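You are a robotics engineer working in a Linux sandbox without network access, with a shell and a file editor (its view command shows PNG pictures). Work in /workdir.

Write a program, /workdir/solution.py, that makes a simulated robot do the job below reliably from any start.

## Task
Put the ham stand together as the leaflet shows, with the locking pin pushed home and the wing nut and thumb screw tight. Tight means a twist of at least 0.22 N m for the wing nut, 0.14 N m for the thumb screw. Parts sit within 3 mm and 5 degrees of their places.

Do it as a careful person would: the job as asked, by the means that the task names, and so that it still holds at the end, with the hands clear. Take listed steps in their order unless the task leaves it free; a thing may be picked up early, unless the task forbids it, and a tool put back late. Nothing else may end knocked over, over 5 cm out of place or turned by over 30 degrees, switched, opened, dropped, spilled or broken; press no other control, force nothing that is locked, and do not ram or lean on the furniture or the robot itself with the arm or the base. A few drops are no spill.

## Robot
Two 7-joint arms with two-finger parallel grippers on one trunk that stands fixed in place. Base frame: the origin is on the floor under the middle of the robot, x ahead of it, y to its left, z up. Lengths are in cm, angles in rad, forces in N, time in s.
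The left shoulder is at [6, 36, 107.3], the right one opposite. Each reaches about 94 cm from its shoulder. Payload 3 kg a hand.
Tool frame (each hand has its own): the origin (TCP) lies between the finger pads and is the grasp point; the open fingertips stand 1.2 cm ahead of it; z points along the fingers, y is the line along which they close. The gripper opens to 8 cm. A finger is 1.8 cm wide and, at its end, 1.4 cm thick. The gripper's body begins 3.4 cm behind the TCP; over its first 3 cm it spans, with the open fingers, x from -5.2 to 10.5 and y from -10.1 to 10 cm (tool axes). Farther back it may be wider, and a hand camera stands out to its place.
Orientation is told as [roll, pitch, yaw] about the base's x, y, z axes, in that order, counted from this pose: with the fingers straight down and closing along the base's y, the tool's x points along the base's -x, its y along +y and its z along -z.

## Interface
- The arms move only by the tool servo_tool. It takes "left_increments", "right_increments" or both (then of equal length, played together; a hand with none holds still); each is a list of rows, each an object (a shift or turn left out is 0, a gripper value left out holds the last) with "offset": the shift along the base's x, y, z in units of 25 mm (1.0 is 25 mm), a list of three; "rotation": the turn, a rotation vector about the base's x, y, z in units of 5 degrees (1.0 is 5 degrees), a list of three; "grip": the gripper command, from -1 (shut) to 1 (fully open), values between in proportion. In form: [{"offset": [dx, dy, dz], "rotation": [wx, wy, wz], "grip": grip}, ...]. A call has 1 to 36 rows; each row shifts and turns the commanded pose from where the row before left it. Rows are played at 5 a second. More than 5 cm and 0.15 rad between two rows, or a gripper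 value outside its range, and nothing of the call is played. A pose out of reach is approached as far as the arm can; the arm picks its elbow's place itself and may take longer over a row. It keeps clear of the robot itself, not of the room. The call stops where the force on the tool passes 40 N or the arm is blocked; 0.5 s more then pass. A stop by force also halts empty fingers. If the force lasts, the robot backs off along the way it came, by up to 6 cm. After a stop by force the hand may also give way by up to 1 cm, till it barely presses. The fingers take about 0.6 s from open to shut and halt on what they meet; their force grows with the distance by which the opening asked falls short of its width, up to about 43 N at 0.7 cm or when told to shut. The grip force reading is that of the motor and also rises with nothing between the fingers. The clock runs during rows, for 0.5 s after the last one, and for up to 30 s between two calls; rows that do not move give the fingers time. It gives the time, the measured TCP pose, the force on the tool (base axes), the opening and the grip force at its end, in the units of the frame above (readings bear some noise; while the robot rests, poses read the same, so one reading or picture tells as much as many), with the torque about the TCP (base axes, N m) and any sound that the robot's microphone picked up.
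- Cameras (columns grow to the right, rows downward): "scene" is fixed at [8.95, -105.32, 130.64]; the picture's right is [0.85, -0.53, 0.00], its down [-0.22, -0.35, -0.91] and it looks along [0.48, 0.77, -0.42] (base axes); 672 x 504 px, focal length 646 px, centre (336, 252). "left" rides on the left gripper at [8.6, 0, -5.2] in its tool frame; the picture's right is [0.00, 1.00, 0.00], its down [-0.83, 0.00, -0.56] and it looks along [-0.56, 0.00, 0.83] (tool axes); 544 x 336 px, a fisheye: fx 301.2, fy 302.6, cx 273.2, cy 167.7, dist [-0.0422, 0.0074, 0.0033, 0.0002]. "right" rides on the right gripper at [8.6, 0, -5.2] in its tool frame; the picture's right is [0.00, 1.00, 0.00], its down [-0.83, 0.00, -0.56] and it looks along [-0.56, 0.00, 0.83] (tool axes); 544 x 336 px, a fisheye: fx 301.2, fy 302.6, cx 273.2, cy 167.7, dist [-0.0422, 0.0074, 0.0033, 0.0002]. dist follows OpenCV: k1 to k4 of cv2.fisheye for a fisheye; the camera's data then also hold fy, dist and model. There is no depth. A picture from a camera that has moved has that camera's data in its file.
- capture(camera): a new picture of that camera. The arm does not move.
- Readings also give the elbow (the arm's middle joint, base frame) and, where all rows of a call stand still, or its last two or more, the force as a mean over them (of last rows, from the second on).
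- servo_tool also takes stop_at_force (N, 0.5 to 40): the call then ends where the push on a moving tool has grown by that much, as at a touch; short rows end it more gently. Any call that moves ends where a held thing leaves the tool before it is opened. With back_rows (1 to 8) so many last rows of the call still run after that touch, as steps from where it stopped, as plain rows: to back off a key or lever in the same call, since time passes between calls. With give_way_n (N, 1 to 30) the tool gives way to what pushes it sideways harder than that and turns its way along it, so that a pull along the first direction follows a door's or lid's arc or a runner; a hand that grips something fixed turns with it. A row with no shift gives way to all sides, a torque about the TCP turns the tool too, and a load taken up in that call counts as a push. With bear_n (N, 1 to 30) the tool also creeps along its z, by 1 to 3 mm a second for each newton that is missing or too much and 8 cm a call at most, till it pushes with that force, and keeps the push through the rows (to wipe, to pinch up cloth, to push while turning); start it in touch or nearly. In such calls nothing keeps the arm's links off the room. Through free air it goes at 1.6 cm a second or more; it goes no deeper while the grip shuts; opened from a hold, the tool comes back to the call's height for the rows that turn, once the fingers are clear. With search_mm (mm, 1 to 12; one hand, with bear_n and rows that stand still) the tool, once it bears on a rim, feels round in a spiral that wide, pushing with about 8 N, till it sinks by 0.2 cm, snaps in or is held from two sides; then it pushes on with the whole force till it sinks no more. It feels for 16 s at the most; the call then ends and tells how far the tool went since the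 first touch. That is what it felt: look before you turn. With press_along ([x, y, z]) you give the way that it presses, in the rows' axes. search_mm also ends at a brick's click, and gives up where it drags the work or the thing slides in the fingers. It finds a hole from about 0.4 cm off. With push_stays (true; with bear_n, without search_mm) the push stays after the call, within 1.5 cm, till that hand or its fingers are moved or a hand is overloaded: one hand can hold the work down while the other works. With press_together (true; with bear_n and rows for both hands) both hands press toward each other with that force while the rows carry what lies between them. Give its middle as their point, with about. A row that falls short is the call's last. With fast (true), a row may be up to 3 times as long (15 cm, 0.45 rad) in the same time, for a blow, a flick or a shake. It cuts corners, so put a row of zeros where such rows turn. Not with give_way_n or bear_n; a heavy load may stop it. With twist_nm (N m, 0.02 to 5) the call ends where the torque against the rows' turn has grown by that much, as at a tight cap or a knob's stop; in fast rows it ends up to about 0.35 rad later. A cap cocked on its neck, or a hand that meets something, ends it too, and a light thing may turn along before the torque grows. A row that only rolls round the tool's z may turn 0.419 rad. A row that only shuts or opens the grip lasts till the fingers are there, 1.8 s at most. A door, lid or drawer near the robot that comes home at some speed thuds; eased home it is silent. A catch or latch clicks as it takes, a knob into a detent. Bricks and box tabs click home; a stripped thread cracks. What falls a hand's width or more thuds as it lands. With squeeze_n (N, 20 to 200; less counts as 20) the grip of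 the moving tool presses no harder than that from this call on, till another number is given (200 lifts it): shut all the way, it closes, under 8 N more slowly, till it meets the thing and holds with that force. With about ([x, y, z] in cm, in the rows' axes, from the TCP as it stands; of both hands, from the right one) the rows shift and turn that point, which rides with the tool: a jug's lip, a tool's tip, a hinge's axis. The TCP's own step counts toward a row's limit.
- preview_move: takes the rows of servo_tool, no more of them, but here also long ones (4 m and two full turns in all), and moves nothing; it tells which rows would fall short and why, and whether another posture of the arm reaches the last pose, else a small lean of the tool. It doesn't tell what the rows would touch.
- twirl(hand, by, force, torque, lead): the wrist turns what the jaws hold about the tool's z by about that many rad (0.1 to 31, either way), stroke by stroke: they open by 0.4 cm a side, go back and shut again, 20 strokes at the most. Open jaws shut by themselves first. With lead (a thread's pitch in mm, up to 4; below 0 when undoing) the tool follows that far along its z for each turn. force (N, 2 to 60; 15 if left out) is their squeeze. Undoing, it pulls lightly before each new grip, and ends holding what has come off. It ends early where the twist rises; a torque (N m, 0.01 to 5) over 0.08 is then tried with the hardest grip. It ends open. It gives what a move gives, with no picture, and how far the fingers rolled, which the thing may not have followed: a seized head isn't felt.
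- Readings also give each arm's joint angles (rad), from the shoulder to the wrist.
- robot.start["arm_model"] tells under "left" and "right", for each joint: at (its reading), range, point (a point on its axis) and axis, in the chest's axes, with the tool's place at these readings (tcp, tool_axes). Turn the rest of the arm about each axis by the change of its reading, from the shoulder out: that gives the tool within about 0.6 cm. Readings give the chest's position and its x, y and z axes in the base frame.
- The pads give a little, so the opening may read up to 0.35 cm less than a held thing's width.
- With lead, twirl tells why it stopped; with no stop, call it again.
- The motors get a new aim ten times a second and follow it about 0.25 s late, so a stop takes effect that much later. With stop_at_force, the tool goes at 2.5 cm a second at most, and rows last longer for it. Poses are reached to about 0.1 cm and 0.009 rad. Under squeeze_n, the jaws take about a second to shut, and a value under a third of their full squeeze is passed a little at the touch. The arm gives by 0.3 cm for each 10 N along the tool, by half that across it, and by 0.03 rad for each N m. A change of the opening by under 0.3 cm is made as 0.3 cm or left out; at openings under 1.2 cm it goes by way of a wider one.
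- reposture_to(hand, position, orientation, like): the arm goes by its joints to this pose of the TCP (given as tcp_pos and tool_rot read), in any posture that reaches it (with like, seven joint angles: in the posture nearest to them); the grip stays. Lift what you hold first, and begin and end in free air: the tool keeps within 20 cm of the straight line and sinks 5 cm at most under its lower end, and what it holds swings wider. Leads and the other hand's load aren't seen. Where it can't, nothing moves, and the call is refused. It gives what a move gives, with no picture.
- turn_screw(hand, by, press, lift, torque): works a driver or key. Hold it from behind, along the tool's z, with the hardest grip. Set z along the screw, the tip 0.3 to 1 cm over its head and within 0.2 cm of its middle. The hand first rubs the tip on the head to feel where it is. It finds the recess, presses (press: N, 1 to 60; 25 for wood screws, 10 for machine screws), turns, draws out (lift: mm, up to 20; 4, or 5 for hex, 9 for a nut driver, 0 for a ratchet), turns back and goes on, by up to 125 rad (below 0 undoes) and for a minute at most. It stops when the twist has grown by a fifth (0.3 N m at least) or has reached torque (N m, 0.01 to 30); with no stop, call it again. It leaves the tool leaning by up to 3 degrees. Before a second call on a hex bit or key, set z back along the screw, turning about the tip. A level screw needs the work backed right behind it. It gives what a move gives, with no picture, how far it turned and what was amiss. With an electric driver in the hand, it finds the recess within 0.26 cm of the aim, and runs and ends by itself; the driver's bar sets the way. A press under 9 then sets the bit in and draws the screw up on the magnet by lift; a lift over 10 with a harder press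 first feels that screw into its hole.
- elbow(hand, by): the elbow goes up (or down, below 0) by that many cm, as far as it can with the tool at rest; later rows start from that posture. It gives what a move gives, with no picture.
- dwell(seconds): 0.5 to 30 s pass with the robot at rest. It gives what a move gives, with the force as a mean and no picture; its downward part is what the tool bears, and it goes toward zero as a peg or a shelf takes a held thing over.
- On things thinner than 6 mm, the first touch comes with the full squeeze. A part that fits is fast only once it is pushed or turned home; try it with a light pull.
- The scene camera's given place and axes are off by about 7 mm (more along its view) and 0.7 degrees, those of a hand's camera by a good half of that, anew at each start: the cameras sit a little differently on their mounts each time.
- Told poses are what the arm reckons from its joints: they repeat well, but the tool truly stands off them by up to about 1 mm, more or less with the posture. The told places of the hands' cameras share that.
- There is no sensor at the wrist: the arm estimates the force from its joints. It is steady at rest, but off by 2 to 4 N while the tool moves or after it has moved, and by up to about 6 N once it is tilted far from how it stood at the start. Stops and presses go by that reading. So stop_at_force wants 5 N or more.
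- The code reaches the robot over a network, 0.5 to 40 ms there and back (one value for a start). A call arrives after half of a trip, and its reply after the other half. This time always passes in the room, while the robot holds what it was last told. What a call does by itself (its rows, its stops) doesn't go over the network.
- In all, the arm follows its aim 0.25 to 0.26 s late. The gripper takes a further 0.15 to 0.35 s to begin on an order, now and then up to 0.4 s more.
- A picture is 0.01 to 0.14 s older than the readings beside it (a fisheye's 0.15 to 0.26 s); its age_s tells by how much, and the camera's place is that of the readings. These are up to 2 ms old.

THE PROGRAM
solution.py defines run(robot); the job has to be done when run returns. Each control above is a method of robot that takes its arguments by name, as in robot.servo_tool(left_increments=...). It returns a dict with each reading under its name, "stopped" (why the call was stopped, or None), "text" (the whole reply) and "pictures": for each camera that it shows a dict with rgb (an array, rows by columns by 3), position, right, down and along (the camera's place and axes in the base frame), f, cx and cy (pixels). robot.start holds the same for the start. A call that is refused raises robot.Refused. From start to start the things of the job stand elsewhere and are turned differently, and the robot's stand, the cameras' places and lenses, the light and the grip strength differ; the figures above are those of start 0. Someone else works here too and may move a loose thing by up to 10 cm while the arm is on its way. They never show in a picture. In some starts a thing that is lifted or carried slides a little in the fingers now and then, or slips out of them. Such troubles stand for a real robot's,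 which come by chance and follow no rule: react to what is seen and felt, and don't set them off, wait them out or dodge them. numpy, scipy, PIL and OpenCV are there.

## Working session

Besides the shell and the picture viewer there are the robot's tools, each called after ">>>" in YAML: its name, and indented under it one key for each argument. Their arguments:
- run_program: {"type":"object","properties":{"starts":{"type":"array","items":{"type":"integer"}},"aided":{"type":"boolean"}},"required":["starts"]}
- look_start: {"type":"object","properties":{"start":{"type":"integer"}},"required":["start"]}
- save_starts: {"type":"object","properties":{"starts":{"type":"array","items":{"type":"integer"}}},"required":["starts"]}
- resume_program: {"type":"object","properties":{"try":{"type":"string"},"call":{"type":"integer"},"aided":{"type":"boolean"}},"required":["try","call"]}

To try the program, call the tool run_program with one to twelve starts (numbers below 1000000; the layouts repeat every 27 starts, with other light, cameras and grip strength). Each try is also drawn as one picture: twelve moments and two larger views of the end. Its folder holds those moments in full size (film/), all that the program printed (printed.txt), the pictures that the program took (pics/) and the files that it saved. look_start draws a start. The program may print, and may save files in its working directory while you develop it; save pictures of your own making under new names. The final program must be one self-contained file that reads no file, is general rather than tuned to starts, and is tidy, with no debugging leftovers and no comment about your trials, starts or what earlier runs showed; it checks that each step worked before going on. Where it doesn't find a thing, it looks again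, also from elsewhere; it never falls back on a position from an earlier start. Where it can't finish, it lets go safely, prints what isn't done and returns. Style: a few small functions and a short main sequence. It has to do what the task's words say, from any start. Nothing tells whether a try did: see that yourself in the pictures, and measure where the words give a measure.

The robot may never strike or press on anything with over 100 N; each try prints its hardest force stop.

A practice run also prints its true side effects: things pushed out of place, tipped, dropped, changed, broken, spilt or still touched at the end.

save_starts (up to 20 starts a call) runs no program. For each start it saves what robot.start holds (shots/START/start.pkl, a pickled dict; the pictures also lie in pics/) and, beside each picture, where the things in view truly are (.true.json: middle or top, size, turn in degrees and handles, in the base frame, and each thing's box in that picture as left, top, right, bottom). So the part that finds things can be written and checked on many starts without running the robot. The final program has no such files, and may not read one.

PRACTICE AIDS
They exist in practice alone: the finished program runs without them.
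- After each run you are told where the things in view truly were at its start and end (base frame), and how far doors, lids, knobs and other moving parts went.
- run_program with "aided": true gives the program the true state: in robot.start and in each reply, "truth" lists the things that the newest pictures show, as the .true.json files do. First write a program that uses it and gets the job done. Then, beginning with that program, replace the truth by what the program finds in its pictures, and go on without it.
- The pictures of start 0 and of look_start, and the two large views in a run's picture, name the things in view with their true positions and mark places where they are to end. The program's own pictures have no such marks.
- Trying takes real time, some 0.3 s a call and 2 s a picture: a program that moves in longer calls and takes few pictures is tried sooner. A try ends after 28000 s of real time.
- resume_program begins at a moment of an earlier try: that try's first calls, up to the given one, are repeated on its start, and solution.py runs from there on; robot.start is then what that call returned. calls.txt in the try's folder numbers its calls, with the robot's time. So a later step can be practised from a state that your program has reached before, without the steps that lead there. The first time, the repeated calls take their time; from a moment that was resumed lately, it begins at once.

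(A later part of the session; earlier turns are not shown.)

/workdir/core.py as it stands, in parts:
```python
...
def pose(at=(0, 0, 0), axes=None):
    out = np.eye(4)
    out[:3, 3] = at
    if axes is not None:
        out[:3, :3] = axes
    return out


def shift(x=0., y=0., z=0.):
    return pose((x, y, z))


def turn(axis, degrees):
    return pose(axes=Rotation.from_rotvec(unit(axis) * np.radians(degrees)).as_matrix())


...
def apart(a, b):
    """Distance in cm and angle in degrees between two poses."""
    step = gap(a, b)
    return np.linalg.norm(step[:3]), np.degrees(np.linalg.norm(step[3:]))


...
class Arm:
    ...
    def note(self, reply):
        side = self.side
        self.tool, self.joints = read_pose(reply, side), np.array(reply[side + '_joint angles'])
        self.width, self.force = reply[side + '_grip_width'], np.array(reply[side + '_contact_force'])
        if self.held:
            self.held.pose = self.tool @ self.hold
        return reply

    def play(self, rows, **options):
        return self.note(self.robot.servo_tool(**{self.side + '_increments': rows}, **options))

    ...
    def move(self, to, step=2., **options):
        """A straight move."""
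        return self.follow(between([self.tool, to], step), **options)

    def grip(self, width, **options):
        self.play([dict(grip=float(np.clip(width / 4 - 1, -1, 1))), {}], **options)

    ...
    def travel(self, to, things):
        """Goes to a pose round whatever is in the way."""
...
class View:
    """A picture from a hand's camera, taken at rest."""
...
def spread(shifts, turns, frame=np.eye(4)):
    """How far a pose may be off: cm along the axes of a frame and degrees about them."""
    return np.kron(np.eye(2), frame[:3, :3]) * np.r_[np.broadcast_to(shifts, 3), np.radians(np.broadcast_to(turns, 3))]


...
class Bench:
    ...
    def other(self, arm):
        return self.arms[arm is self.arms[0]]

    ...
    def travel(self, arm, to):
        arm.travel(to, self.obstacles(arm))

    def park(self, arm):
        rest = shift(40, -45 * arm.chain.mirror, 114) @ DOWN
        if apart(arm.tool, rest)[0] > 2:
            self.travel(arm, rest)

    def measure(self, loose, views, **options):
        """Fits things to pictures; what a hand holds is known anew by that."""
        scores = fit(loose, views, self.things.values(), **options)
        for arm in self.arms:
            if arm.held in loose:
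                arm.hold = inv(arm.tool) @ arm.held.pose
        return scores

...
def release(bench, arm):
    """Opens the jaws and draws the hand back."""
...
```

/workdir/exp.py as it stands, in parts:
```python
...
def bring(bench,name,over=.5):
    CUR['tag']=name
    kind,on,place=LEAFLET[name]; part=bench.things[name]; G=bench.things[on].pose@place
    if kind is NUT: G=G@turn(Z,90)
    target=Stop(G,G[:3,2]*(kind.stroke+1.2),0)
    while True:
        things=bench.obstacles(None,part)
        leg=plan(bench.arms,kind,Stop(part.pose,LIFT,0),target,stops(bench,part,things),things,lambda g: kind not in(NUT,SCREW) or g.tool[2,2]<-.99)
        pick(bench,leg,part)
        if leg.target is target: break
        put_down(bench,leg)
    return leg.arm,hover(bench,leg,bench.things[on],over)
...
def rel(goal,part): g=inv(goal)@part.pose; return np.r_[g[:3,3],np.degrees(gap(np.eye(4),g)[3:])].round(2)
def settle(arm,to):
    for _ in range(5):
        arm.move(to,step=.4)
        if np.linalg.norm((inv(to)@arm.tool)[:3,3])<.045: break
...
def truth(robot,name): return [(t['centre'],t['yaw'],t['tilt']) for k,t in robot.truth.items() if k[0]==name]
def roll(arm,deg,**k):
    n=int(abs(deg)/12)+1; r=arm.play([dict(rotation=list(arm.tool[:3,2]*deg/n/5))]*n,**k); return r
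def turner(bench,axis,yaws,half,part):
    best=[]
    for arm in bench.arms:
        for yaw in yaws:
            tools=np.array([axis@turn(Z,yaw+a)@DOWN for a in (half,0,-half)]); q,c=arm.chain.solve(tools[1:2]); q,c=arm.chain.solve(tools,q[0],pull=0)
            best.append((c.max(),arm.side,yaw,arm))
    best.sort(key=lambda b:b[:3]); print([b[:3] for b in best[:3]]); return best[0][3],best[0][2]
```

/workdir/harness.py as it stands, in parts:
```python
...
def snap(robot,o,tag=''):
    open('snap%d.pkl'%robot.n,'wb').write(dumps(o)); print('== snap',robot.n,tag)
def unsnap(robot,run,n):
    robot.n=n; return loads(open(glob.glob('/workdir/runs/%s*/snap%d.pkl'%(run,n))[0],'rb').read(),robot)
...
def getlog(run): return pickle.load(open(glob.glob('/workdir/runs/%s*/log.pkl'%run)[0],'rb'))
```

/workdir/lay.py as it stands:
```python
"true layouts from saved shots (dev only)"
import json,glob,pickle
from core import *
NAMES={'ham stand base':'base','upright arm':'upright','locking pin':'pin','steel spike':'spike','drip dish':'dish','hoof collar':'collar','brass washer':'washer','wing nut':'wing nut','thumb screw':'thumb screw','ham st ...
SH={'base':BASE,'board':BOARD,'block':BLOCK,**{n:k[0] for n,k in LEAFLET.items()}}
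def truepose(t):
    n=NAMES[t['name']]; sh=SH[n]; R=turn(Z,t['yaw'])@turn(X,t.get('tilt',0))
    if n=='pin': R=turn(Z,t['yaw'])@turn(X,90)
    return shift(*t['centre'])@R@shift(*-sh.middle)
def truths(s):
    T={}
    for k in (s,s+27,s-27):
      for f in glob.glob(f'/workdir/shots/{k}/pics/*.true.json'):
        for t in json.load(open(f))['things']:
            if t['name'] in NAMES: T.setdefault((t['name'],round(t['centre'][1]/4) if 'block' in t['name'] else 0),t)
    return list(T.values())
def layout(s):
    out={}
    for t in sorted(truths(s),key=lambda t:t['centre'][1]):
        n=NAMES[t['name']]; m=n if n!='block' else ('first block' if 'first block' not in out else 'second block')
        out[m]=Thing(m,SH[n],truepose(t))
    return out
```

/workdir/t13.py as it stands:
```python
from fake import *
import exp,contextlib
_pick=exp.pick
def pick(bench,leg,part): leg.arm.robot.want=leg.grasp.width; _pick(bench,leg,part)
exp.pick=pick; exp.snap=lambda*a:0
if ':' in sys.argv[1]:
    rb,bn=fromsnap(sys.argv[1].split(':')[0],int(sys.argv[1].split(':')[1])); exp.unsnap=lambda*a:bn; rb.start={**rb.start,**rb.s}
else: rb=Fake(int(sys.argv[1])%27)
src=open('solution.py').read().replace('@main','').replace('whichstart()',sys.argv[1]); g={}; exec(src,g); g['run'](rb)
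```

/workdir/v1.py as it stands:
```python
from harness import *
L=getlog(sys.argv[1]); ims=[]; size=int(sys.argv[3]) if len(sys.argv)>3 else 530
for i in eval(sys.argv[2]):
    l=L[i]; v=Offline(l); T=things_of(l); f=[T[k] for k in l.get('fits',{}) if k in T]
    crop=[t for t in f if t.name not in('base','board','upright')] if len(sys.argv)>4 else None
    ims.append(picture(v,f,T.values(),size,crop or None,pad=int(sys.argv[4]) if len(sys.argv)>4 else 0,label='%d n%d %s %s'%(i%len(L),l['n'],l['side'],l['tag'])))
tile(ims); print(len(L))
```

```bash
cd /workdir
sed -i 's/lambda g: kind not in(NUT,SCREW) or g.tool\[2,2\]<-.99/lambda g: True/' exp.py
cat > solution.py <<'E'
import sys; sys.path.insert(0,'/workdir')
from exp import *
@main
def run(robot):
    bench=unsnap(robot,'016',171); CUR['bench']=bench; T=bench.things
    arm=bench.arms[0]
    for a in bench.arms: a.note(robot.start)
    part=arm.held; goal=T['upright'].pose@LEAFLET['wing nut'][2]@turn(Z,90); at=lambda z:goal@shift(z=z)@inv(arm.hold)
    if abs(rel(goal,part)[5])>90: goal=goal@turn(Z,180)
    tz=lambda:robot.last[arm.side+'_wrist_torque'][2]
    settle(arm,at(1.55)); arm.play([{}]*8,bear_n=5); release(bench,arm)
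    seatp=T['upright'].pose@LEAFLET['wing nut'][2]
    arm,yaw=turner(bench,seatp@shift(z=2.5),[180],45,part); bench.park(bench.other(arm)); arm.grip(5.4)
    tool=lambda h,a:seatp@shift(z=2+h)@turn(Z,yaw+a)@DOWN
    bench.travel(arm,tool(4.5,45)); bench.measure({T['upright']:spread((.2,.2,.1),.7),part:spread(.2,3)},[View(arm)]); seatp=T['upright'].pose@LEAFLET['wing nut'][2]
    h=.85
    for k in range(36):
        arm.move(tool(h,45)); arm.grip(0,squeeze_n=30); w=arm.width; t0=tz(); h=max(0,h-.033); a=arm.tool
        st=roll(arm,90,twist_nm=.35)['stopped']; print(k,w,arm.width,round(apart(a,arm.tool)[1]),arm.force,t0,tz())
        if st and 'torque' in st and h<.3: break
        arm.play([dict(grip=.35)]+[dict(rotation=list(-arm.tool[:3,2]*apart(a,arm.tool)[1]/20))]*4)
    View(arm); print(truth(robot,'wing nut')); snap(robot,bench,'tight')
    arm.grip(5.4); View(arm); print(truth(robot,'wing nut')); arm.move(tool(0,45)); t0=tz(); arm.grip(0,squeeze_n=40); print('w',arm.width,t0,tz()); a=arm.tool
    for k in range(12):
        roll(arm,4); print(round(apart(a,arm.tool)[1]),tz(),arm.width,end=' | ')
        if tz()-t0>.5: break
    View(arm); print(truth(robot,'wing nut'),truth(robot,'ham stand base'))
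    arm.grip(5.4); arm.move(arm.tool@shift(z=-4)); part.pose=seatp
    arm,goal=bring(bench,'thumb screw'); part=arm.held; at=lambda z:goal@shift(z=z)@inv(arm.hold); print('tilt',arm.tool[2,2])
    settle(arm,at(2.6)); arm.play([{}]*8,bear_n=5,press_along=[0,0,-1]); print('bear',rel(goal,part),arm.force); View(arm); print(truth(robot,'thumb screw'))
    release(bench,arm); View(arm); print(truth(robot,'thumb screw')); snap(robot,bench,'screw set')
E
python t13.py 016:171 | cut -c1-150 | tail -12
```

```text
[]
[]
w 0.0 0.0 0.0
4 0.0 0.0 | 8 0.0 0.0 | 12 0.0 0.0 | 16 0.0 0.0 | 20 0.0 0.0 | 24 0.0 0.0 | 28 0.0 0.0 | 32 0.0 0.0 | 36 0.0 0.0 | 40 0.0 0.0 | 44 0.0 0.0 | 48 0.0 0.
 pick thumb screw right [0.5] [ 0.  0.  0. -0.  0.  0.]
 held None 2.82 [0.5] [-0. -0.  0.  0. -0. -0.]
 hover [0.5 0.5] [ 0.  0.  0.  0.  0. -0.] [0. 0. 0. 0. 0. 0.]
 hover [0.5 0.5] [ 0. -0.  0.  0.  0. -0.] [0. 0. 0. 0. 0. 0.]
tilt -0.49713597323541986
bear [ 0.  -0.   2.6  0.   0.   0. ] [0. 0. 0.]
[]
[]
```

>>> resume_program:
  try: "016_start37"
  call: 171
  aided: true

```text
start 37: the program ran to its end; ended at 487 s after 137 calls; force stops 0; side effects: none; picture: runs/021_start37/film.png
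truly, at the start (base frame, cm): ham stand base middle [72.8, -15.0, 83.5], turned -91.0 degrees; upright arm middle [80.0, 37.1, 92.4], turned -90.0 degrees; locking pin middle [65.7, 22.0, 83.2], turned -90.0 degrees; cradle block middle [81.4, 22.5, 83.6], turned -90.0 degrees; cradle block middle [81.4, 14.5, 83.6], turned -90.0 degrees; steel spike middle [74.5, 12.5, 82.9], turned -90.0 degrees; drip dish middle [63.7, 37.5, 82.4], turned -90.0 degrees; hoof collar middle [72.0, 31.5, 85.3], turned -90.0 degrees; brass washer middle [63.5, 16.2, 82.4], turned -90.0 degrees; wing nut middle [63.0, 27.5, 82.5], turned 0.0 degrees; thumb screw middle [58.0, 7.9, 81.5], turned -147.0 degrees; ham stand parts board middle [71.5, 27.0, 81.7], turned -90.0 degrees; coffee pot middle [69.0, 58.0, 90.0], turned -40.0 degrees; ball of churro dough middle [90.8, -24.7, 82.2], turned 180.0 degrees
truly, at the end (base frame, cm): ham stand base middle [73.0, -15.0, 83.5], turned -91.0 degrees; upright arm middle [73.3, -3.9, 92.0], turned -92.0 degrees; locking pin middle [66.0, -1.3, 85.0], turned -91.0 degrees; cradle block middle [81.4, 22.5, 83.6], turned -90.0 degrees; cradle block middle [81.4, 14.5, 83.6], turned -90.0 degrees; steel spike middle [74.5, 12.5, 82.9], turned -90.0 degrees; drip dish middle [63.7, 37.5, 82.4], turned -90.0 degrees; hoof collar middle [73.4, -3.9, 104.9], turned -90.0 degrees; wing nut middle [73.4, -0.9, 103.1], turned -117.0 degrees; thumb screw middle [63.7, -5.9, 82.1], turned 164.0 degrees; ham stand parts board middle [71.5, 27.0, 81.7], turned -90.0 degrees; ripe tomato middle [89.7, 18.0, 82.4], turned -150.0 degrees; coffee pot middle [69.0, 58.0, 90.0], turned -40.0 degrees; ripe tomato middle [95.2, 11.1, 82.5], turned 180.0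 degrees; small clay dish middle [95.0, -5.0, 81.8], turned 180.0 degrees; ripe tomato middle [95.1, 25.2, 82.5], turned -120.0 degrees
[(np.float64(0.03905379495141982), 'right', 180), (np.float64(inf), 'left', 180)]
0 1.41 1.41 90 [-0.8  1.7  1.2] -0.15 -0.23
1 1.47 1.43 90 [ 1.7 -0.4 -1. ] -0.21 -0.29
2 1.42 1.41 90 [ 1.1 -0.6  1.2] -0.14 -0.19
3 1.44 1.42 90 [ 0.8 -0.2  1.3] -0.26 -0.11
4 1.41 1.41 90 [1.2 0.2 1.8] -0.22 -0.07
5 1.42 1.41 90 [-0.3  1.5  1.9] -0.15 -0.18
6 1.41 1.41 90 [1.5 0.5 1.6] -0.13 -0.16
7 1.43 1.42 90 [ 1.3 -0.6 -0.2] -0.17 -0.02
8 1.44 1.43 90 [-0.3  1.1  0.8] -0.31 -0.22
9 1.42 1.39 90 [2.5 1.  2.7] -0.35 -0.14
10 1.42 1.41 90 [0.6 1.3 0.2] -0.14 -0.23
11 1.45 1.43 90 [-0.4 -0.5  2.2] -0.21 -0.24
12 1.44 1.43 90 [2.8 0.2 2. ] -0.05 -0.19
13 1.44 1.42 90 [ 1.4 -0.6  0.1] -0.17 -0.1
14 1.42 1.41 90 [ 1.4 -1.1 -0.3] -0.25 -0.03
15 1.4 1.4 90 [-0.2  1.2  1.3] -0.32 -0.21
16 1.42 1.42 90 [3.  1.6 0.3] -0.16 -0.23
17 1.42 1.41 90 [0.4 0.5 3.6] -0.27 -0.2
18 1.42 1.41 90 [0.5 0.7 1.9] -0.04 -0.3
19 1.4 1.4 90 [1.  0.2 0.4] -0.29 -0.09
20 1.45 1.44 90 [1.9 0.5 0.9] -0.12 -0.29
21 1.42 1.4 90 [1.2 0.6 2.3] -0.22 -0.16
   [275 servo_tool] stopped in row 8 (right hand): the torque grew by the amount asked; the commanded pose is now the measured one
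22 1.41 1.4 90 [2.4 0.5 0.1] -0.31 -0.07
[([73.2, -1.0, 103.1], -113.0, 0)]
== snap 277 tight
[([73.4, -0.9, 103.1], -112.0, 0)]
w 1.45 -0.19 -0.24
4 -0.02 1.44 | 8 -0.21 1.44 | 12 -0.17 1.44 | 16 -0.15 1.43 | 20 -0.26 1.43 | 24 -0.15 1.43 | 28 -0.18 1.43 | 32 -0.3 1.43 | 36 -0.08 1.43 | 40 -0.21 1.43 | 44 -0.39 1.43 | 48 -0.09 1.43 | [([73.3, -1.0, 103.1], -117.0, 0)] [([73.0, -15.0, 83.5], -91.0, 0)]
 pick thumb screw right [0.33] [ 0.2   0.1  -0.01 -0.   -0.    0.1 ]
   [305 servo_tool] stopped in row 3 (right hand): force; 
 width 0.0 stopped in row 3 (right hand): the force on the tool changed by as much as was asked; the commanded pose now lies on the row's line, as far along as the tool got
Traceback (most recent call last):
  File "/workdir/harness.py", line 49, in run
    try: go(Robot(robot))
         ~~^^^^^^^^^^^^^^
  File "solution.py", line 29, in run
    arm,goal=bring(bench,'thumb screw'); part=arm.held; at=lambda z:goal@shift(z=z)@inv(arm.hold); print('tilt',arm.tool[2,2])
             ~~~~~^^^^^^^^^^^^^^^^^^^^^
  File "/workdir/exp.py", line 24, in bring
    pick(bench,leg,part)
    ~~~~^^^^^^^^^^^^^^^^
  File "/workdir/core.py", line 829, in pick
    raise Trouble('the jaws missed the ' + part.name)
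core.Trouble: the jaws missed the thumb screw

real 406s
```

```bash
cd /workdir; cut -c1-330 runs/021*/printed.txt | head -36
```

```text
[(np.float64(0.03905379495141982), 'right', 180), (np.float64(inf), 'left', 180)]
0 1.41 1.41 90 [-0.8  1.7  1.2] -0.15 -0.23
1 1.47 1.43 90 [ 1.7 -0.4 -1. ] -0.21 -0.29
2 1.42 1.41 90 [ 1.1 -0.6  1.2] -0.14 -0.19
3 1.44 1.42 90 [ 0.8 -0.2  1.3] -0.26 -0.11
4 1.41 1.41 90 [1.2 0.2 1.8] -0.22 -0.07
5 1.42 1.41 90 [-0.3  1.5  1.9] -0.15 -0.18
6 1.41 1.41 90 [1.5 0.5 1.6] -0.13 -0.16
7 1.43 1.42 90 [ 1.3 -0.6 -0.2] -0.17 -0.02
8 1.44 1.43 90 [-0.3  1.1  0.8] -0.31 -0.22
9 1.42 1.39 90 [2.5 1.  2.7] -0.35 -0.14
10 1.42 1.41 90 [0.6 1.3 0.2] -0.14 -0.23
11 1.45 1.43 90 [-0.4 -0.5  2.2] -0.21 -0.24
12 1.44 1.43 90 [2.8 0.2 2. ] -0.05 -0.19
13 1.44 1.42 90 [ 1.4 -0.6  0.1] -0.17 -0.1
14 1.42 1.41 90 [ 1.4 -1.1 -0.3] -0.25 -0.03
15 1.4 1.4 90 [-0.2  1.2  1.3] -0.32 -0.21
16 1.42 1.42 90 [3.  1.6 0.3] -0.16 -0.23
17 1.42 1.41 90 [0.4 0.5 3.6] -0.27 -0.2
18 1.42 1.41 90 [0.5 0.7 1.9] -0.04 -0.3
19 1.4 1.4 90 [1.  0.2 0.4] -0.29 -0.09
20 1.45 1.44 90 [1.9 0.5 0.9] -0.12 -0.29
21 1.42 1.4 90 [1.2 0.6 2.3] -0.22 -0.16
   [275 servo_tool] stopped in row 8 (right hand): the torque grew by the amount asked; the commanded pose is now the measured one
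22 1.41 1.4 90 [2.4 0.5 0.1] -0.31 -0.07
[([73.2, -1.0, 103.1], -113.0, 0)]
== snap 277 tight
[([73.4, -0.9, 103.1], -112.0, 0)]
w 1.45 -0.19 -0.24
4 -0.02 1.44 | 8 -0.21 1.44 | 12 -0.17 1.44 | 16 -0.15 1.43 | 20 -0.26 1.43 | 24 -0.15 1.43 | 28 -0.18 1.43 | 32 -0.3 1.43 | 36 -0.08 1.43 | 40 -0.21 1.43 | 44 -0.39 1.43 | 48 -0.09 1.43 | [([73.3, -1.0, 103.1], -117.0, 0)] [([73.0, -15.0, 83.5], -91.0, 0)]
 pick thumb screw right [0.33] [ 0.2   0.1  -0.01 -0.   -0.    0.1 ]
   [305 servo_tool] stopped in row 3 (right hand): force; 
 width 0.0 stopped in row 3 (right hand): the force on the tool changed by as much as was asked; the commanded pose now lies on the row's line, as far along as the tool got
Traceback (most recent call last):
  File "/workdir/harness.py", line 49, in run
    try: go(Robot(robot))
```

```bash
cd /workdir; python v1.py 021 "[0,1,3,4]" 530; python - <<'E'
from harness import *
L=getlog('021'); l=L[-1]; print(l['tool'],l['width'],l['fits'],l['things']['thumb screw'])
E
tail -14 runs/021*/calls.txt
```

```text
5
[[ 0.239 -0.709  0.663 54.6  ]
 [-0.839 -0.494 -0.226  9.99 ]
 [ 0.488 -0.503 -0.713 84.29 ]
 [ 0.     0.     0.     1.   ]] 3.73 {'thumb screw': (array([[ 0.427, -0.651, -0.627, 59.338],
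       [ 0.267, -0.572,  0.776,  6.24 ],
       [-0.864, -0.499, -0.07 , 81.637],
       [ 0.   ,  0.   ,  0.   ,  1.   ]]), 0.3289867270440839)} [[ 0.452 -0.707 -0.543 59.141]
 [ 0.222 -0.501  0.837  6.143]
 [-0.864 -0.499 -0.07  81.646]
 [ 0.     0.     0.     1.   ]]
295 468.1 s dwell
296 468.2 s capture
297 469.5 s servo_tool
298 471.0 s servo_tool
299 473.4 s servo_tool
300 478.7 s servo_tool
301 479.7 s dwell
302 479.7 s capture
303 480.9 s servo_tool
304 482.0 s servo_tool
305 483.2 s servo_tool
306 484.6 s servo_tool
307 485.9 s servo_tool
308 487.4 s servo_tool
```

View /tmp/a.png

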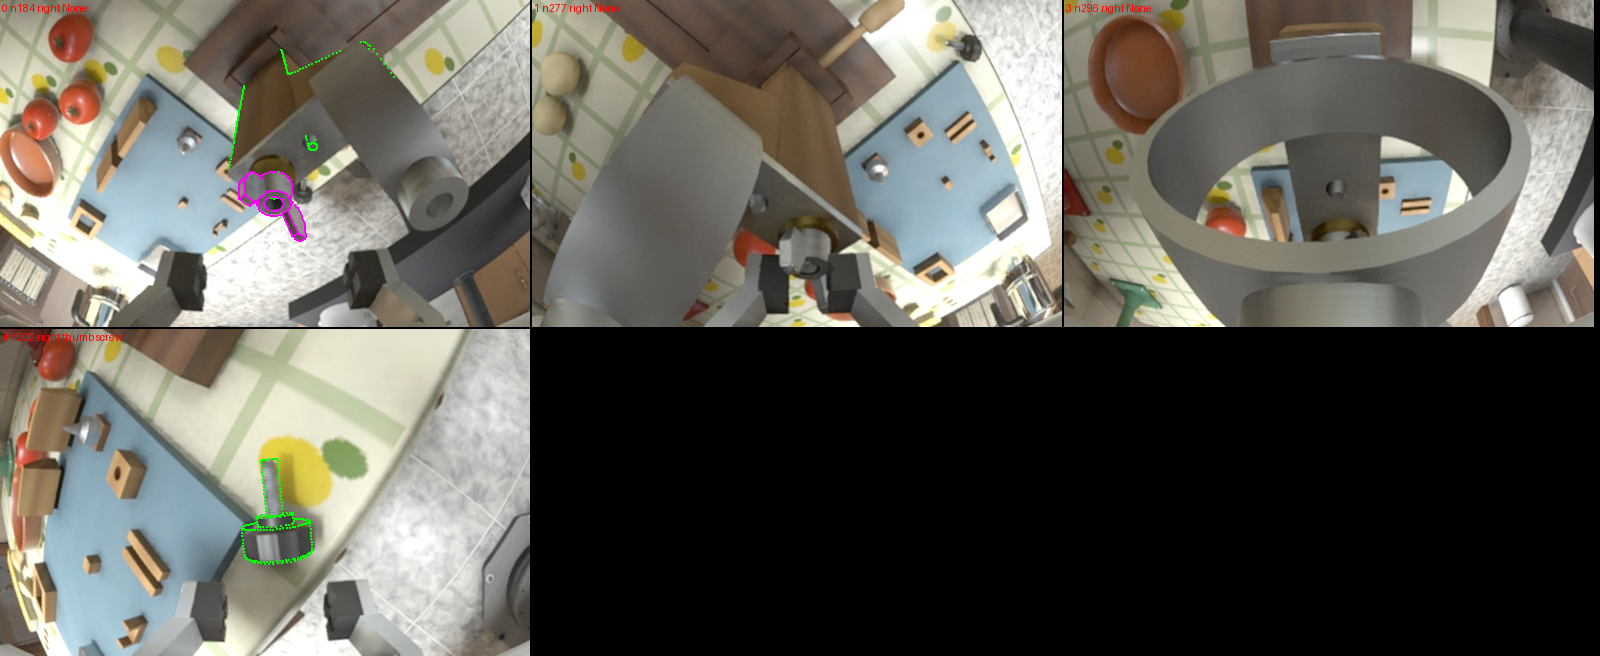

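```bash
cd /workdir; ls; wc -l src/*.py exp.py harness.py fake.py lay.py
```

```text
__pycache__
build.py
cam.py
core.py
dev.py
devv.py
exp.py
fake.py
harness.py
lay.py
mfit.py
off0.pkl
off1.pkl
pics
runs
shots
solution.py
src
start0
t1.py
t10.py
t11.py
t12.py
t13.py
t2.py
t3.py
t4.py
t5.py
t6.py
t7.py
t8.py
t9.py
tab.py
v1.py
v2.py
  170 src/a_geo.py
  122 src/b_parts.py
  216 src/c_arm.py
  116 src/d_see.py
   99 src/e_plan.py
  150 src/f_job.py
   70 exp.py
   91 harness.py
   32 fake.py
   22 lay.py
 1088 total
```

```bash
cd /workdir; cat src/a_geo.py src/b_parts.py
```

```text
"""Puts the ham stand together as its leaflet shows.  Lengths in cm; a pose is a 4 x 4 matrix."""
import collections
import functools
import itertools

import cv2
import numpy as np
from scipy.sparse.csgraph import dijkstra
from scipy.spatial import ConvexHull
from scipy.spatial.transform import Rotation

X, Y, Z = np.eye(3)


# ---------------------------------------------------------------- poses

def pose(at=(0, 0, 0), axes=None):
    out = np.eye(4)
    out[:3, 3] = at
    if axes is not None:
        out[:3, :3] = axes
    return out


def shift(x=0., y=0., z=0.):
    return pose((x, y, z))


def turn(axis, degrees):
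    return pose(axes=Rotation.from_rotvec(unit(axis) * np.radians(degrees)).as_matrix())


def unit(v):
    return v / (np.linalg.norm(v, axis=-1, keepdims=True) + 1e-12)


def inv(p):
    return np.linalg.inv(p)


def carry(p, points):
    """Points given in the frame of a pose, or of each of many poses, in the outer frame."""
    at = p[..., :3, 3]
    return np.asarray(points) @ np.swapaxes(p[..., :3, :3], -1, -2) + (at if p.ndim == 2 else at[..., None, :])


def nudge(p, step):
    """The pose shifted by step[:3] and turned about its own origin by the rotation vector step[3:]."""
    return pose(p[:3, 3] + step[:3], Rotation.from_rotvec(step[3:]).as_matrix() @ p[:3, :3])


def gap(a, b):
    """The step that nudges pose a into pose b."""
    return np.r_[b[:3, 3] - a[:3, 3], Rotation.from_matrix(b[:3, :3] @ a[:3, :3].T).as_rotvec()]


def apart(a, b):
    """Distance in cm and angle in degrees between two poses."""
    step = gap(a, b)
    return np.linalg.norm(step[:3]), np.degrees(np.linalg.norm(step[3:]))


def heading(p):
    return np.degrees(np.arctan2(p[1, 0], p[0, 0]))


# ---------------------------------------------------------------- shapes

def box(x0, x1, y0, y1, z0, z1):
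    return np.array(list(itertools.product((x0, x1), (y0, y1), (z0, z1))), float)


def lathe(*profile, at=np.eye(4), n=24):
    """A round body about z from (radius, height) pairs."""
    a = (np.arange(n) + .5) * 2 * np.pi / n
    return carry(at, np.vstack([np.c_[r * np.cos(a), r * np.sin(a), np.full(n, h)] for r, h in profile]))


def prism(axis, lo, hi, *outline):
    """An outline in the other two axes, drawn out along one axis."""
    return np.array([np.insert(np.array(p, float), axis, w) for p in outline for w in (lo, hi)])


def skin(corners, step):
    """Points spread over the surface of a convex body."""
    hull = ConvexHull(corners)
    points = [hull.points[hull.vertices]]
    for triangle in hull.points[hull.simplices]:
        n = int(np.ptp(triangle, axis=0).max() / step * 2) + 1
        points.append(np.array([(i, j, n - i - j) for i in range(n + 1) for j in range(n + 1 - i)]) @ triangle / n)
    points = np.vstack(points)
    return points[np.unique(np.floor(points / step), axis=0, return_index=True)[1]]


class Convex:
    def __init__(self, points):
        self.hull = ConvexHull(points)
        self.planes = self.hull.equations[np.unique(self.hull.equations.round(4) + 0., axis=0, return_index=True)[1]]

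    def depth(self, points):
        """How far points lie outside (above 0) or inside."""
        return (points @ self.planes[:, :3].T + self.planes[:, 3]).max(-1)

    def span(self, points, rays):
        """Where rays enter and leave."""
        out = points @ self.planes[:, :3].T + self.planes[:, 3]
        rate = rays @ self.planes[:, :3].T + 1e-9
        t = -out / rate
        return np.where(rate < 0, t, 0).max(1).clip(0), np.where(rate > 0, t, 1e9).min(1)

    def edges(self, step):
        """Rows of place, direction, the normals of both faces and the length that the row stands for."""
        hull = self.hull
        for face, (corners, others) in enumerate(zip(hull.simplices, hull.neighbors)):
            for k, other in enumerate(others):
                m, n = hull.equations[[face, other], :3]
                if face < other and m @ n < .9995:
                    a, b = hull.points[np.delete(corners, k)]
                    count = max(1, round(np.linalg.norm(b - a) / step))
                    for t in (np.arange(count) + .5) / count:
                        yield np.r_[a + t * (b - a), unit(b - a), m, n, np.linalg.norm(b - a) / count]


class Solid:
    """Convex bodies less convex hollows."""

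    def __init__(self, bodies, hollows=()):
        self.bodies, self.hollows = [Convex(b) for b in bodies], [Convex(h) for h in hollows]
        self.corners = np.vstack(bodies)
        self.low, self.high = self.corners.min(0), self.corners.max(0)
        self.middle = (self.low + self.high) / 2
        self.radius = np.linalg.norm(self.corners - self.middle, axis=1).max()

    def depth(self, points):
        depth = np.min([b.depth(points) for b in self.bodies], 0)
        return np.max([depth] + [-h.depth(points) for h in self.hollows], 0)

    def hides(self, points, eye):
        rays = unit(eye - points)
        start = points + .04 * rays
        hollows = [h.span(start, rays) for h in self.hollows]
        hidden = np.zeros(len(points), bool)
        for body in self.bodies:
            enter, leave = body.span(start, rays)
            for lo, hi in hollows * 2:
                enter = np.where((lo <= enter + .01) & (hi > enter), hi, enter)
            hidden |= (leave > enter + .02) & (enter < np.linalg.norm(eye - points, axis=1))
        return hidden


class Shape(Solid):
    """A solid with the edges that a camera can see of it."""

    def __init__(self, bodies, hollows=(), step=.3):
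        super().__init__(bodies, hollows)
        rows = np.array([row for c in self.bodies + self.hollows for row in c.edges(step)])
        at, way, m = rows[:, :3], rows[:, 3:6], rows[:, 6:9]
        ring = [at + .015 * (np.cos(a) * m + np.sin(a) * np.cross(way, m)) for a in np.arange(.05, 6.3, np.pi / 18)]
        filled = np.mean([self.depth(p) < 0 for p in ring], 0)
        sharp = abs(filled - .5) > .07
        keep = (filled > .02) & (filled < .98) & (sharp | ((m * rows[:, 9:12]).sum(1) > .85))
        self.rows, self.sharp = rows[keep], sharp[keep]

    def outline(self, eye):
        """The edge rows seen from a place in the shape's own frame."""
        toward = eye - self.rows[:, :3]
        rim = ((toward * self.rows[:, 6:9]).sum(1) > 0) != ((toward * self.rows[:, 9:12]).sum(1) > 0)
        rows = self.rows[self.sharp | rim]
        return rows[~self.hides(rows[:, :3], eye)]



# ---------------------------------------------------------------- the hand

HAND = [np.vstack([box(-1.9, 1.9, -10.2, 10.2, -3.5, -3.4), box(-3.1, 3.1, -10.2, 10.2, -10, -7.5)]),
        box(-5.4, -3, -1.5, 1.5, -8.6, -4.8), box(7.3, 11, -1.5, 1.5, -8.4, -4.7),
        prism(1, -1.2, 1.2, (3, -10.3), (3, -8.3), (8, -6.3), (8, -8.3))]
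FINGER = [box(-.9, .9, 0, 1.4, -.45, 1.25), prism(0, -1, 1, (.3, -.45), (1.4, -.45), (2.6, -2.2), (2.6, -3.4), (.8, -3.4))]
HAND_SKIN = np.vstack([skin(body, 1.2) for body in HAND])
FINGER_SKIN = np.vstack([skin(body, .5) for body in FINGER])


def fingers(width):
    return [turn(Z, side) @ shift(y=width / 2) for side in (0, 180)]


def hand_points(width):
    return np.vstack([HAND_SKIN] + [carry(finger, FINGER_SKIN) for finger in fingers(width)])


# ---------------------------------------------------------------- the parts

ROUND = 12
SLACK = .8


class Kind(Shape):
    """A part that goes home along its own -z by a stroke and looks alike after one of so many folds about z.

    A pinch is where the jaws can take it: a point, the line of closing, the width there and a cost.
    """

    def __init__(self, bodies, hollows=(), fold=1, stroke=0., pinches=(), step=.2):
        super().__init__(bodies, hollows, step)
        self.fold, self.stroke = fold, stroke
        self.turns = np.array([turn(Z, 360 * k / fold) for k in range(fold)])
        self.skin = np.vstack([skin(body, .8) for body in bodies])
        inside = np.mgrid[tuple(slice(lo + .05, hi, .15) for lo, hi in zip(self.low, self.high))].reshape(3, -1).T
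        self.centre = (self.turns[:, :3, :3] @ inside[self.depth(inside) < 0].mean(0)).mean(0)
        self.grasps = [grasp for pinch in pinches for grasp in self.grasps_at(*pinch)]
        self.rests = list(self.resting_poses())

    def grasps_at(self, at, across, width, cost):
        """Tool poses all round a pinch at which the hand stays clear of the rest of the part."""
        points = hand_points(width + SLACK)
        for side, angle, lead in itertools.product((1, -1), range(0, 360, 15), (.4, .7, .95)):
            ahead = turn(across, angle)[:3, :3] @ -Z
            tool = pose(at - lead * ahead, np.c_[np.cross(side * across, ahead), side * across, ahead])
            if (self.fold % 2 or side > 0) and self.depth(carry(tool, points)).min() > .1:
                back = max(3.5, 2.5 - carry(inv(tool), self.skin)[abs(carry(inv(tool), self.skin)[:, 0]) < 2.2, 2].min())
                yield Grasp(tool, width, back, cost + 2 * lead ** 2)

    def resting_poses(self):
        """The different ways in which the part can lie on a level top."""
        hull, seen = Convex(self.corners), []
        for plane in hull.planes:
            down, height = plane[:3], -plane[3] - plane[:3] @ self.centre
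            likes = self.turns[:, :3, :3] @ down if self.fold < ROUND else [unit(np.r_[0, -np.hypot(*down[:2]), down[2]])]
            if hull.depth(self.centre + height * down) < 1e-3 and all(np.max(likes @ other) < .97 for other in seen):
                seen.append(likes[0])
                lying = pose(axes=Rotation.align_vectors([-Z], [likes[0]])[0].as_matrix())
                yield shift(z=height) @ lying @ shift(*-self.centre)


Grasp = collections.namedtuple('Grasp', 'tool width back cost')
RING = shift(3.05, 0, 3.72) @ turn(Y, 90)
WING = np.array([(.7, .25), (1.6, .47), (1.96, 1.38), (1.84, 2.28), (1.33, 2.28), (.7, 1.24)])


def tray(x, y, r, z):
    """A flat rectangle with rounded corners."""
    return np.vstack([lathe((r, z), at=shift(a * (x - r), b * (y - r)), n=16) for a in (1, -1) for b in (1, -1)])


BLOCK = Kind([prism(0, -3, 3, (-1.18, 0), (1.41, 0), (1.41, 1.2), (-.38, 4.53), (-1.18, 4.53)), box(-2.48, 2.48, -.69, .69, -1.55, 0)],
             stroke=1.65, pinches=[((0, -.6, 3.7), X, 6, .3), ((0, -.4, 3), X, 6, 0), ((0, -.1, 1.8), X, 6, 0), ((0, .115, .9), Y, 2.6, .5)])
SPIKE = Kind([lathe((.54, 0), (.54, 1.6)), lathe((1.19, 1.6), (1.19, 2.8), (.5, 3.1)), lathe((.5, 3.1), (.15, 4.6))],
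             fold=ROUND, stroke=1.6, pinches=[((0, 0, 2.55), Y, 2.36, 0)], step=.15)
DISH = Kind([np.vstack([tray(5.48, 3.48, .75, 2), tray(5.35, 3.35, .65, 0)])], [np.vstack([tray(5.38, 3.38, .7, 2), tray(5.08, 3.05, .45, .12)])],
            fold=2, stroke=.3, pinches=[((0, 0, 1.3), Y, 7, 0), ((3, 0, 1.3), Y, 7, .5), ((-3, 0, 1.3), Y, 7, .5)], step=.3)
UPRIGHT = Kind([box(-2.5, 2.5, -1.5, 1.5, 0, 20), prism(1, -1.5, 1.5, (2.5, 14.07), (7.2, 18.67), (7.2, 20), (2.5, 20)),
                lathe((.31, 20), (.31, 22.13), at=shift(-.6)), lathe((.2, 20), (.2, 20.95), at=shift(2))],
               [lathe((.52, -1.5), (.52, 1.5), at=shift(z=4.2) @ turn(X, 90))], stroke=6, step=.3,
               pinches=[((x, 0, z), Y, 3, 0) for x, z in ((1, 18.8), (-1, 18.8), (4, 18.8), (-1, 15), (-1, 11))]
               + [((0, 0, z), X, 5, 0) for z in (12.5, 9.5)] + [((0, 0, z), X, 5, 1) for z in (6, 2.5)])
PIN = Kind([lathe((.27, 0), (.435, .45), (.435, 5.46)), lathe((.8, 5.46), (.99, 6.3), (.99, 9.27), (.64, 9.7))],
           fold=ROUND, stroke=5.5, pinches=[((0, 0, 7), Y, 1.96, 0)])
COLLAR = Kind([box(-4.75, 4.75, -1.5, 1.5, 0, .4), lathe((3.31, -1.1), (3.31, 1.1), at=RING, n=48), lathe((.96, 6.8), (.96, 7.9), at=shift(3.05))],
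              [lathe((.455, 0), (.455, .4), at=shift(-2.95)), lathe((.35, 0), (.35, .4), at=shift(-.35)),
               lathe((3, -1.1), (3, 1.1), at=RING, n=48), lathe((.43, 6.3), (.43, 7.9), at=shift(3.05))],
              stroke=2.13, pinches=[((3.05, 0, 6.7), X, 2.2, 0), ((3.05, 3.1, 3.72), X, 2.2, .5), ((3.05, -3.1, 3.72), X, 2.2, .5)])
WASHER = Kind([lathe((1.225, 0), (1.225, .4))], [lathe((.45, 0), (.45, .4))],
              fold=ROUND, stroke=1.73, pinches=[((0, 0, .5), Y, 2.45, 0)], step=.15)
NUT = Kind([lathe((.91, 0), (.755, 1.22))] + [prism(1, -.17, .17, *WING * (side, 1)) for side in (1, -1)], [lathe((.43, 0), (.43, 1.22))],
           fold=2, stroke=1.33, pinches=[((0, 0, 1.6), X, 3.94, 0), ((0, 0, 1.35), X, 3.94, .1)], step=.12)
SCREW = Kind([lathe((.36, 0), (.36, 2.4)), lathe((.79, 2.4), (.79, 2.8)), lathe((1.5, 2.8), (1.5, 4.08), (1.36, 4.2))],
             fold=ROUND, stroke=2.4, pinches=[((0, 0, 3.55), Y, 2.9, 0)], step=.15)

BASE = Shape([box(-20, 20, -7.49, 7.49, 0, 2.8), box(-17.2, -9.8, -3.125, 3.125, 2.8, 7)],
             [box(-16.17, -10.83, -1.56, 1.56, 1, 7), box(-5.63, 5.63, -3.64, 3.64, 2.55, 2.8),
              lathe((.54, -3.125), (.54, 3.125), at=shift(-13.5, 0, 5.2) @ turn(X, 90)), lathe((.65, .8), (.65, 2.8), at=shift(12.5))]
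             + [box(9.94, 15.06, y - .76, y + .76, 1.1, 2.8) for y in (-4.7, 4.7)], step=.5)
BOARD = Shape([box(-17.5, 17.5, -12.5, 12.5, 0, 1.4), box(-16.1, -8.7, 5.85, 11.15, 1.4, 3.4),
               box(13.35, 15.65, 1.85, 4.15, 1.4, 2.2), box(13.35, 15.65, -4.65, -2.35, 1.4, 2.6),
               box(9.7, 10.45, -9.85, -6.15, 1.4, 2.2), box(11.15, 11.9, -9.85, -6.15, 1.4, 2.2),
               box(3.55, 6.45, -9.95, -9.15, 1.4, 3.2), box(4.35, 5.65, -3.25, -2.35, 1.4, 3.2)],
              [box(-14.98, -9.82, 6.92, 10.08, 1.4, 3.4)]
              + [box(x - 2.53, x + 2.53, 9.15, 10.65, .5, 1.4) for x in (4.5, 12.5)], step=.5)

# Name: kind, the part that takes it, and its place in that part's frame; in the leaflet's order.
LEAFLET = {
    'first block': (BLOCK, 'base', shift(12.5, -4.7, 2.83)),
    'second block': (BLOCK, 'base', shift(12.5, 4.7, 2.83) @ turn(Z, 180)),
    'spike': (SPIKE, 'base', shift(12.5, 0, 1.2)),
    'dish': (DISH, 'base', shift(0, 0, 2.5)),
    'upright': (UPRIGHT, 'base', shift(-13.5, 0, 1)),
    'pin': (PIN, 'base', shift(-13.5, 2.33, 5.2) @ turn(X, 90)),
    'collar': (COLLAR, 'upright', shift(2.35, 0, 20)),
    'washer': (WASHER, 'upright', shift(-.6, 0, 20.4)),
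    'wing nut': (NUT, 'upright', shift(-.6, 0, 20.8)),
    'thumb screw': (SCREW, 'collar', shift(3.05, 0, 5.5)),
}
```

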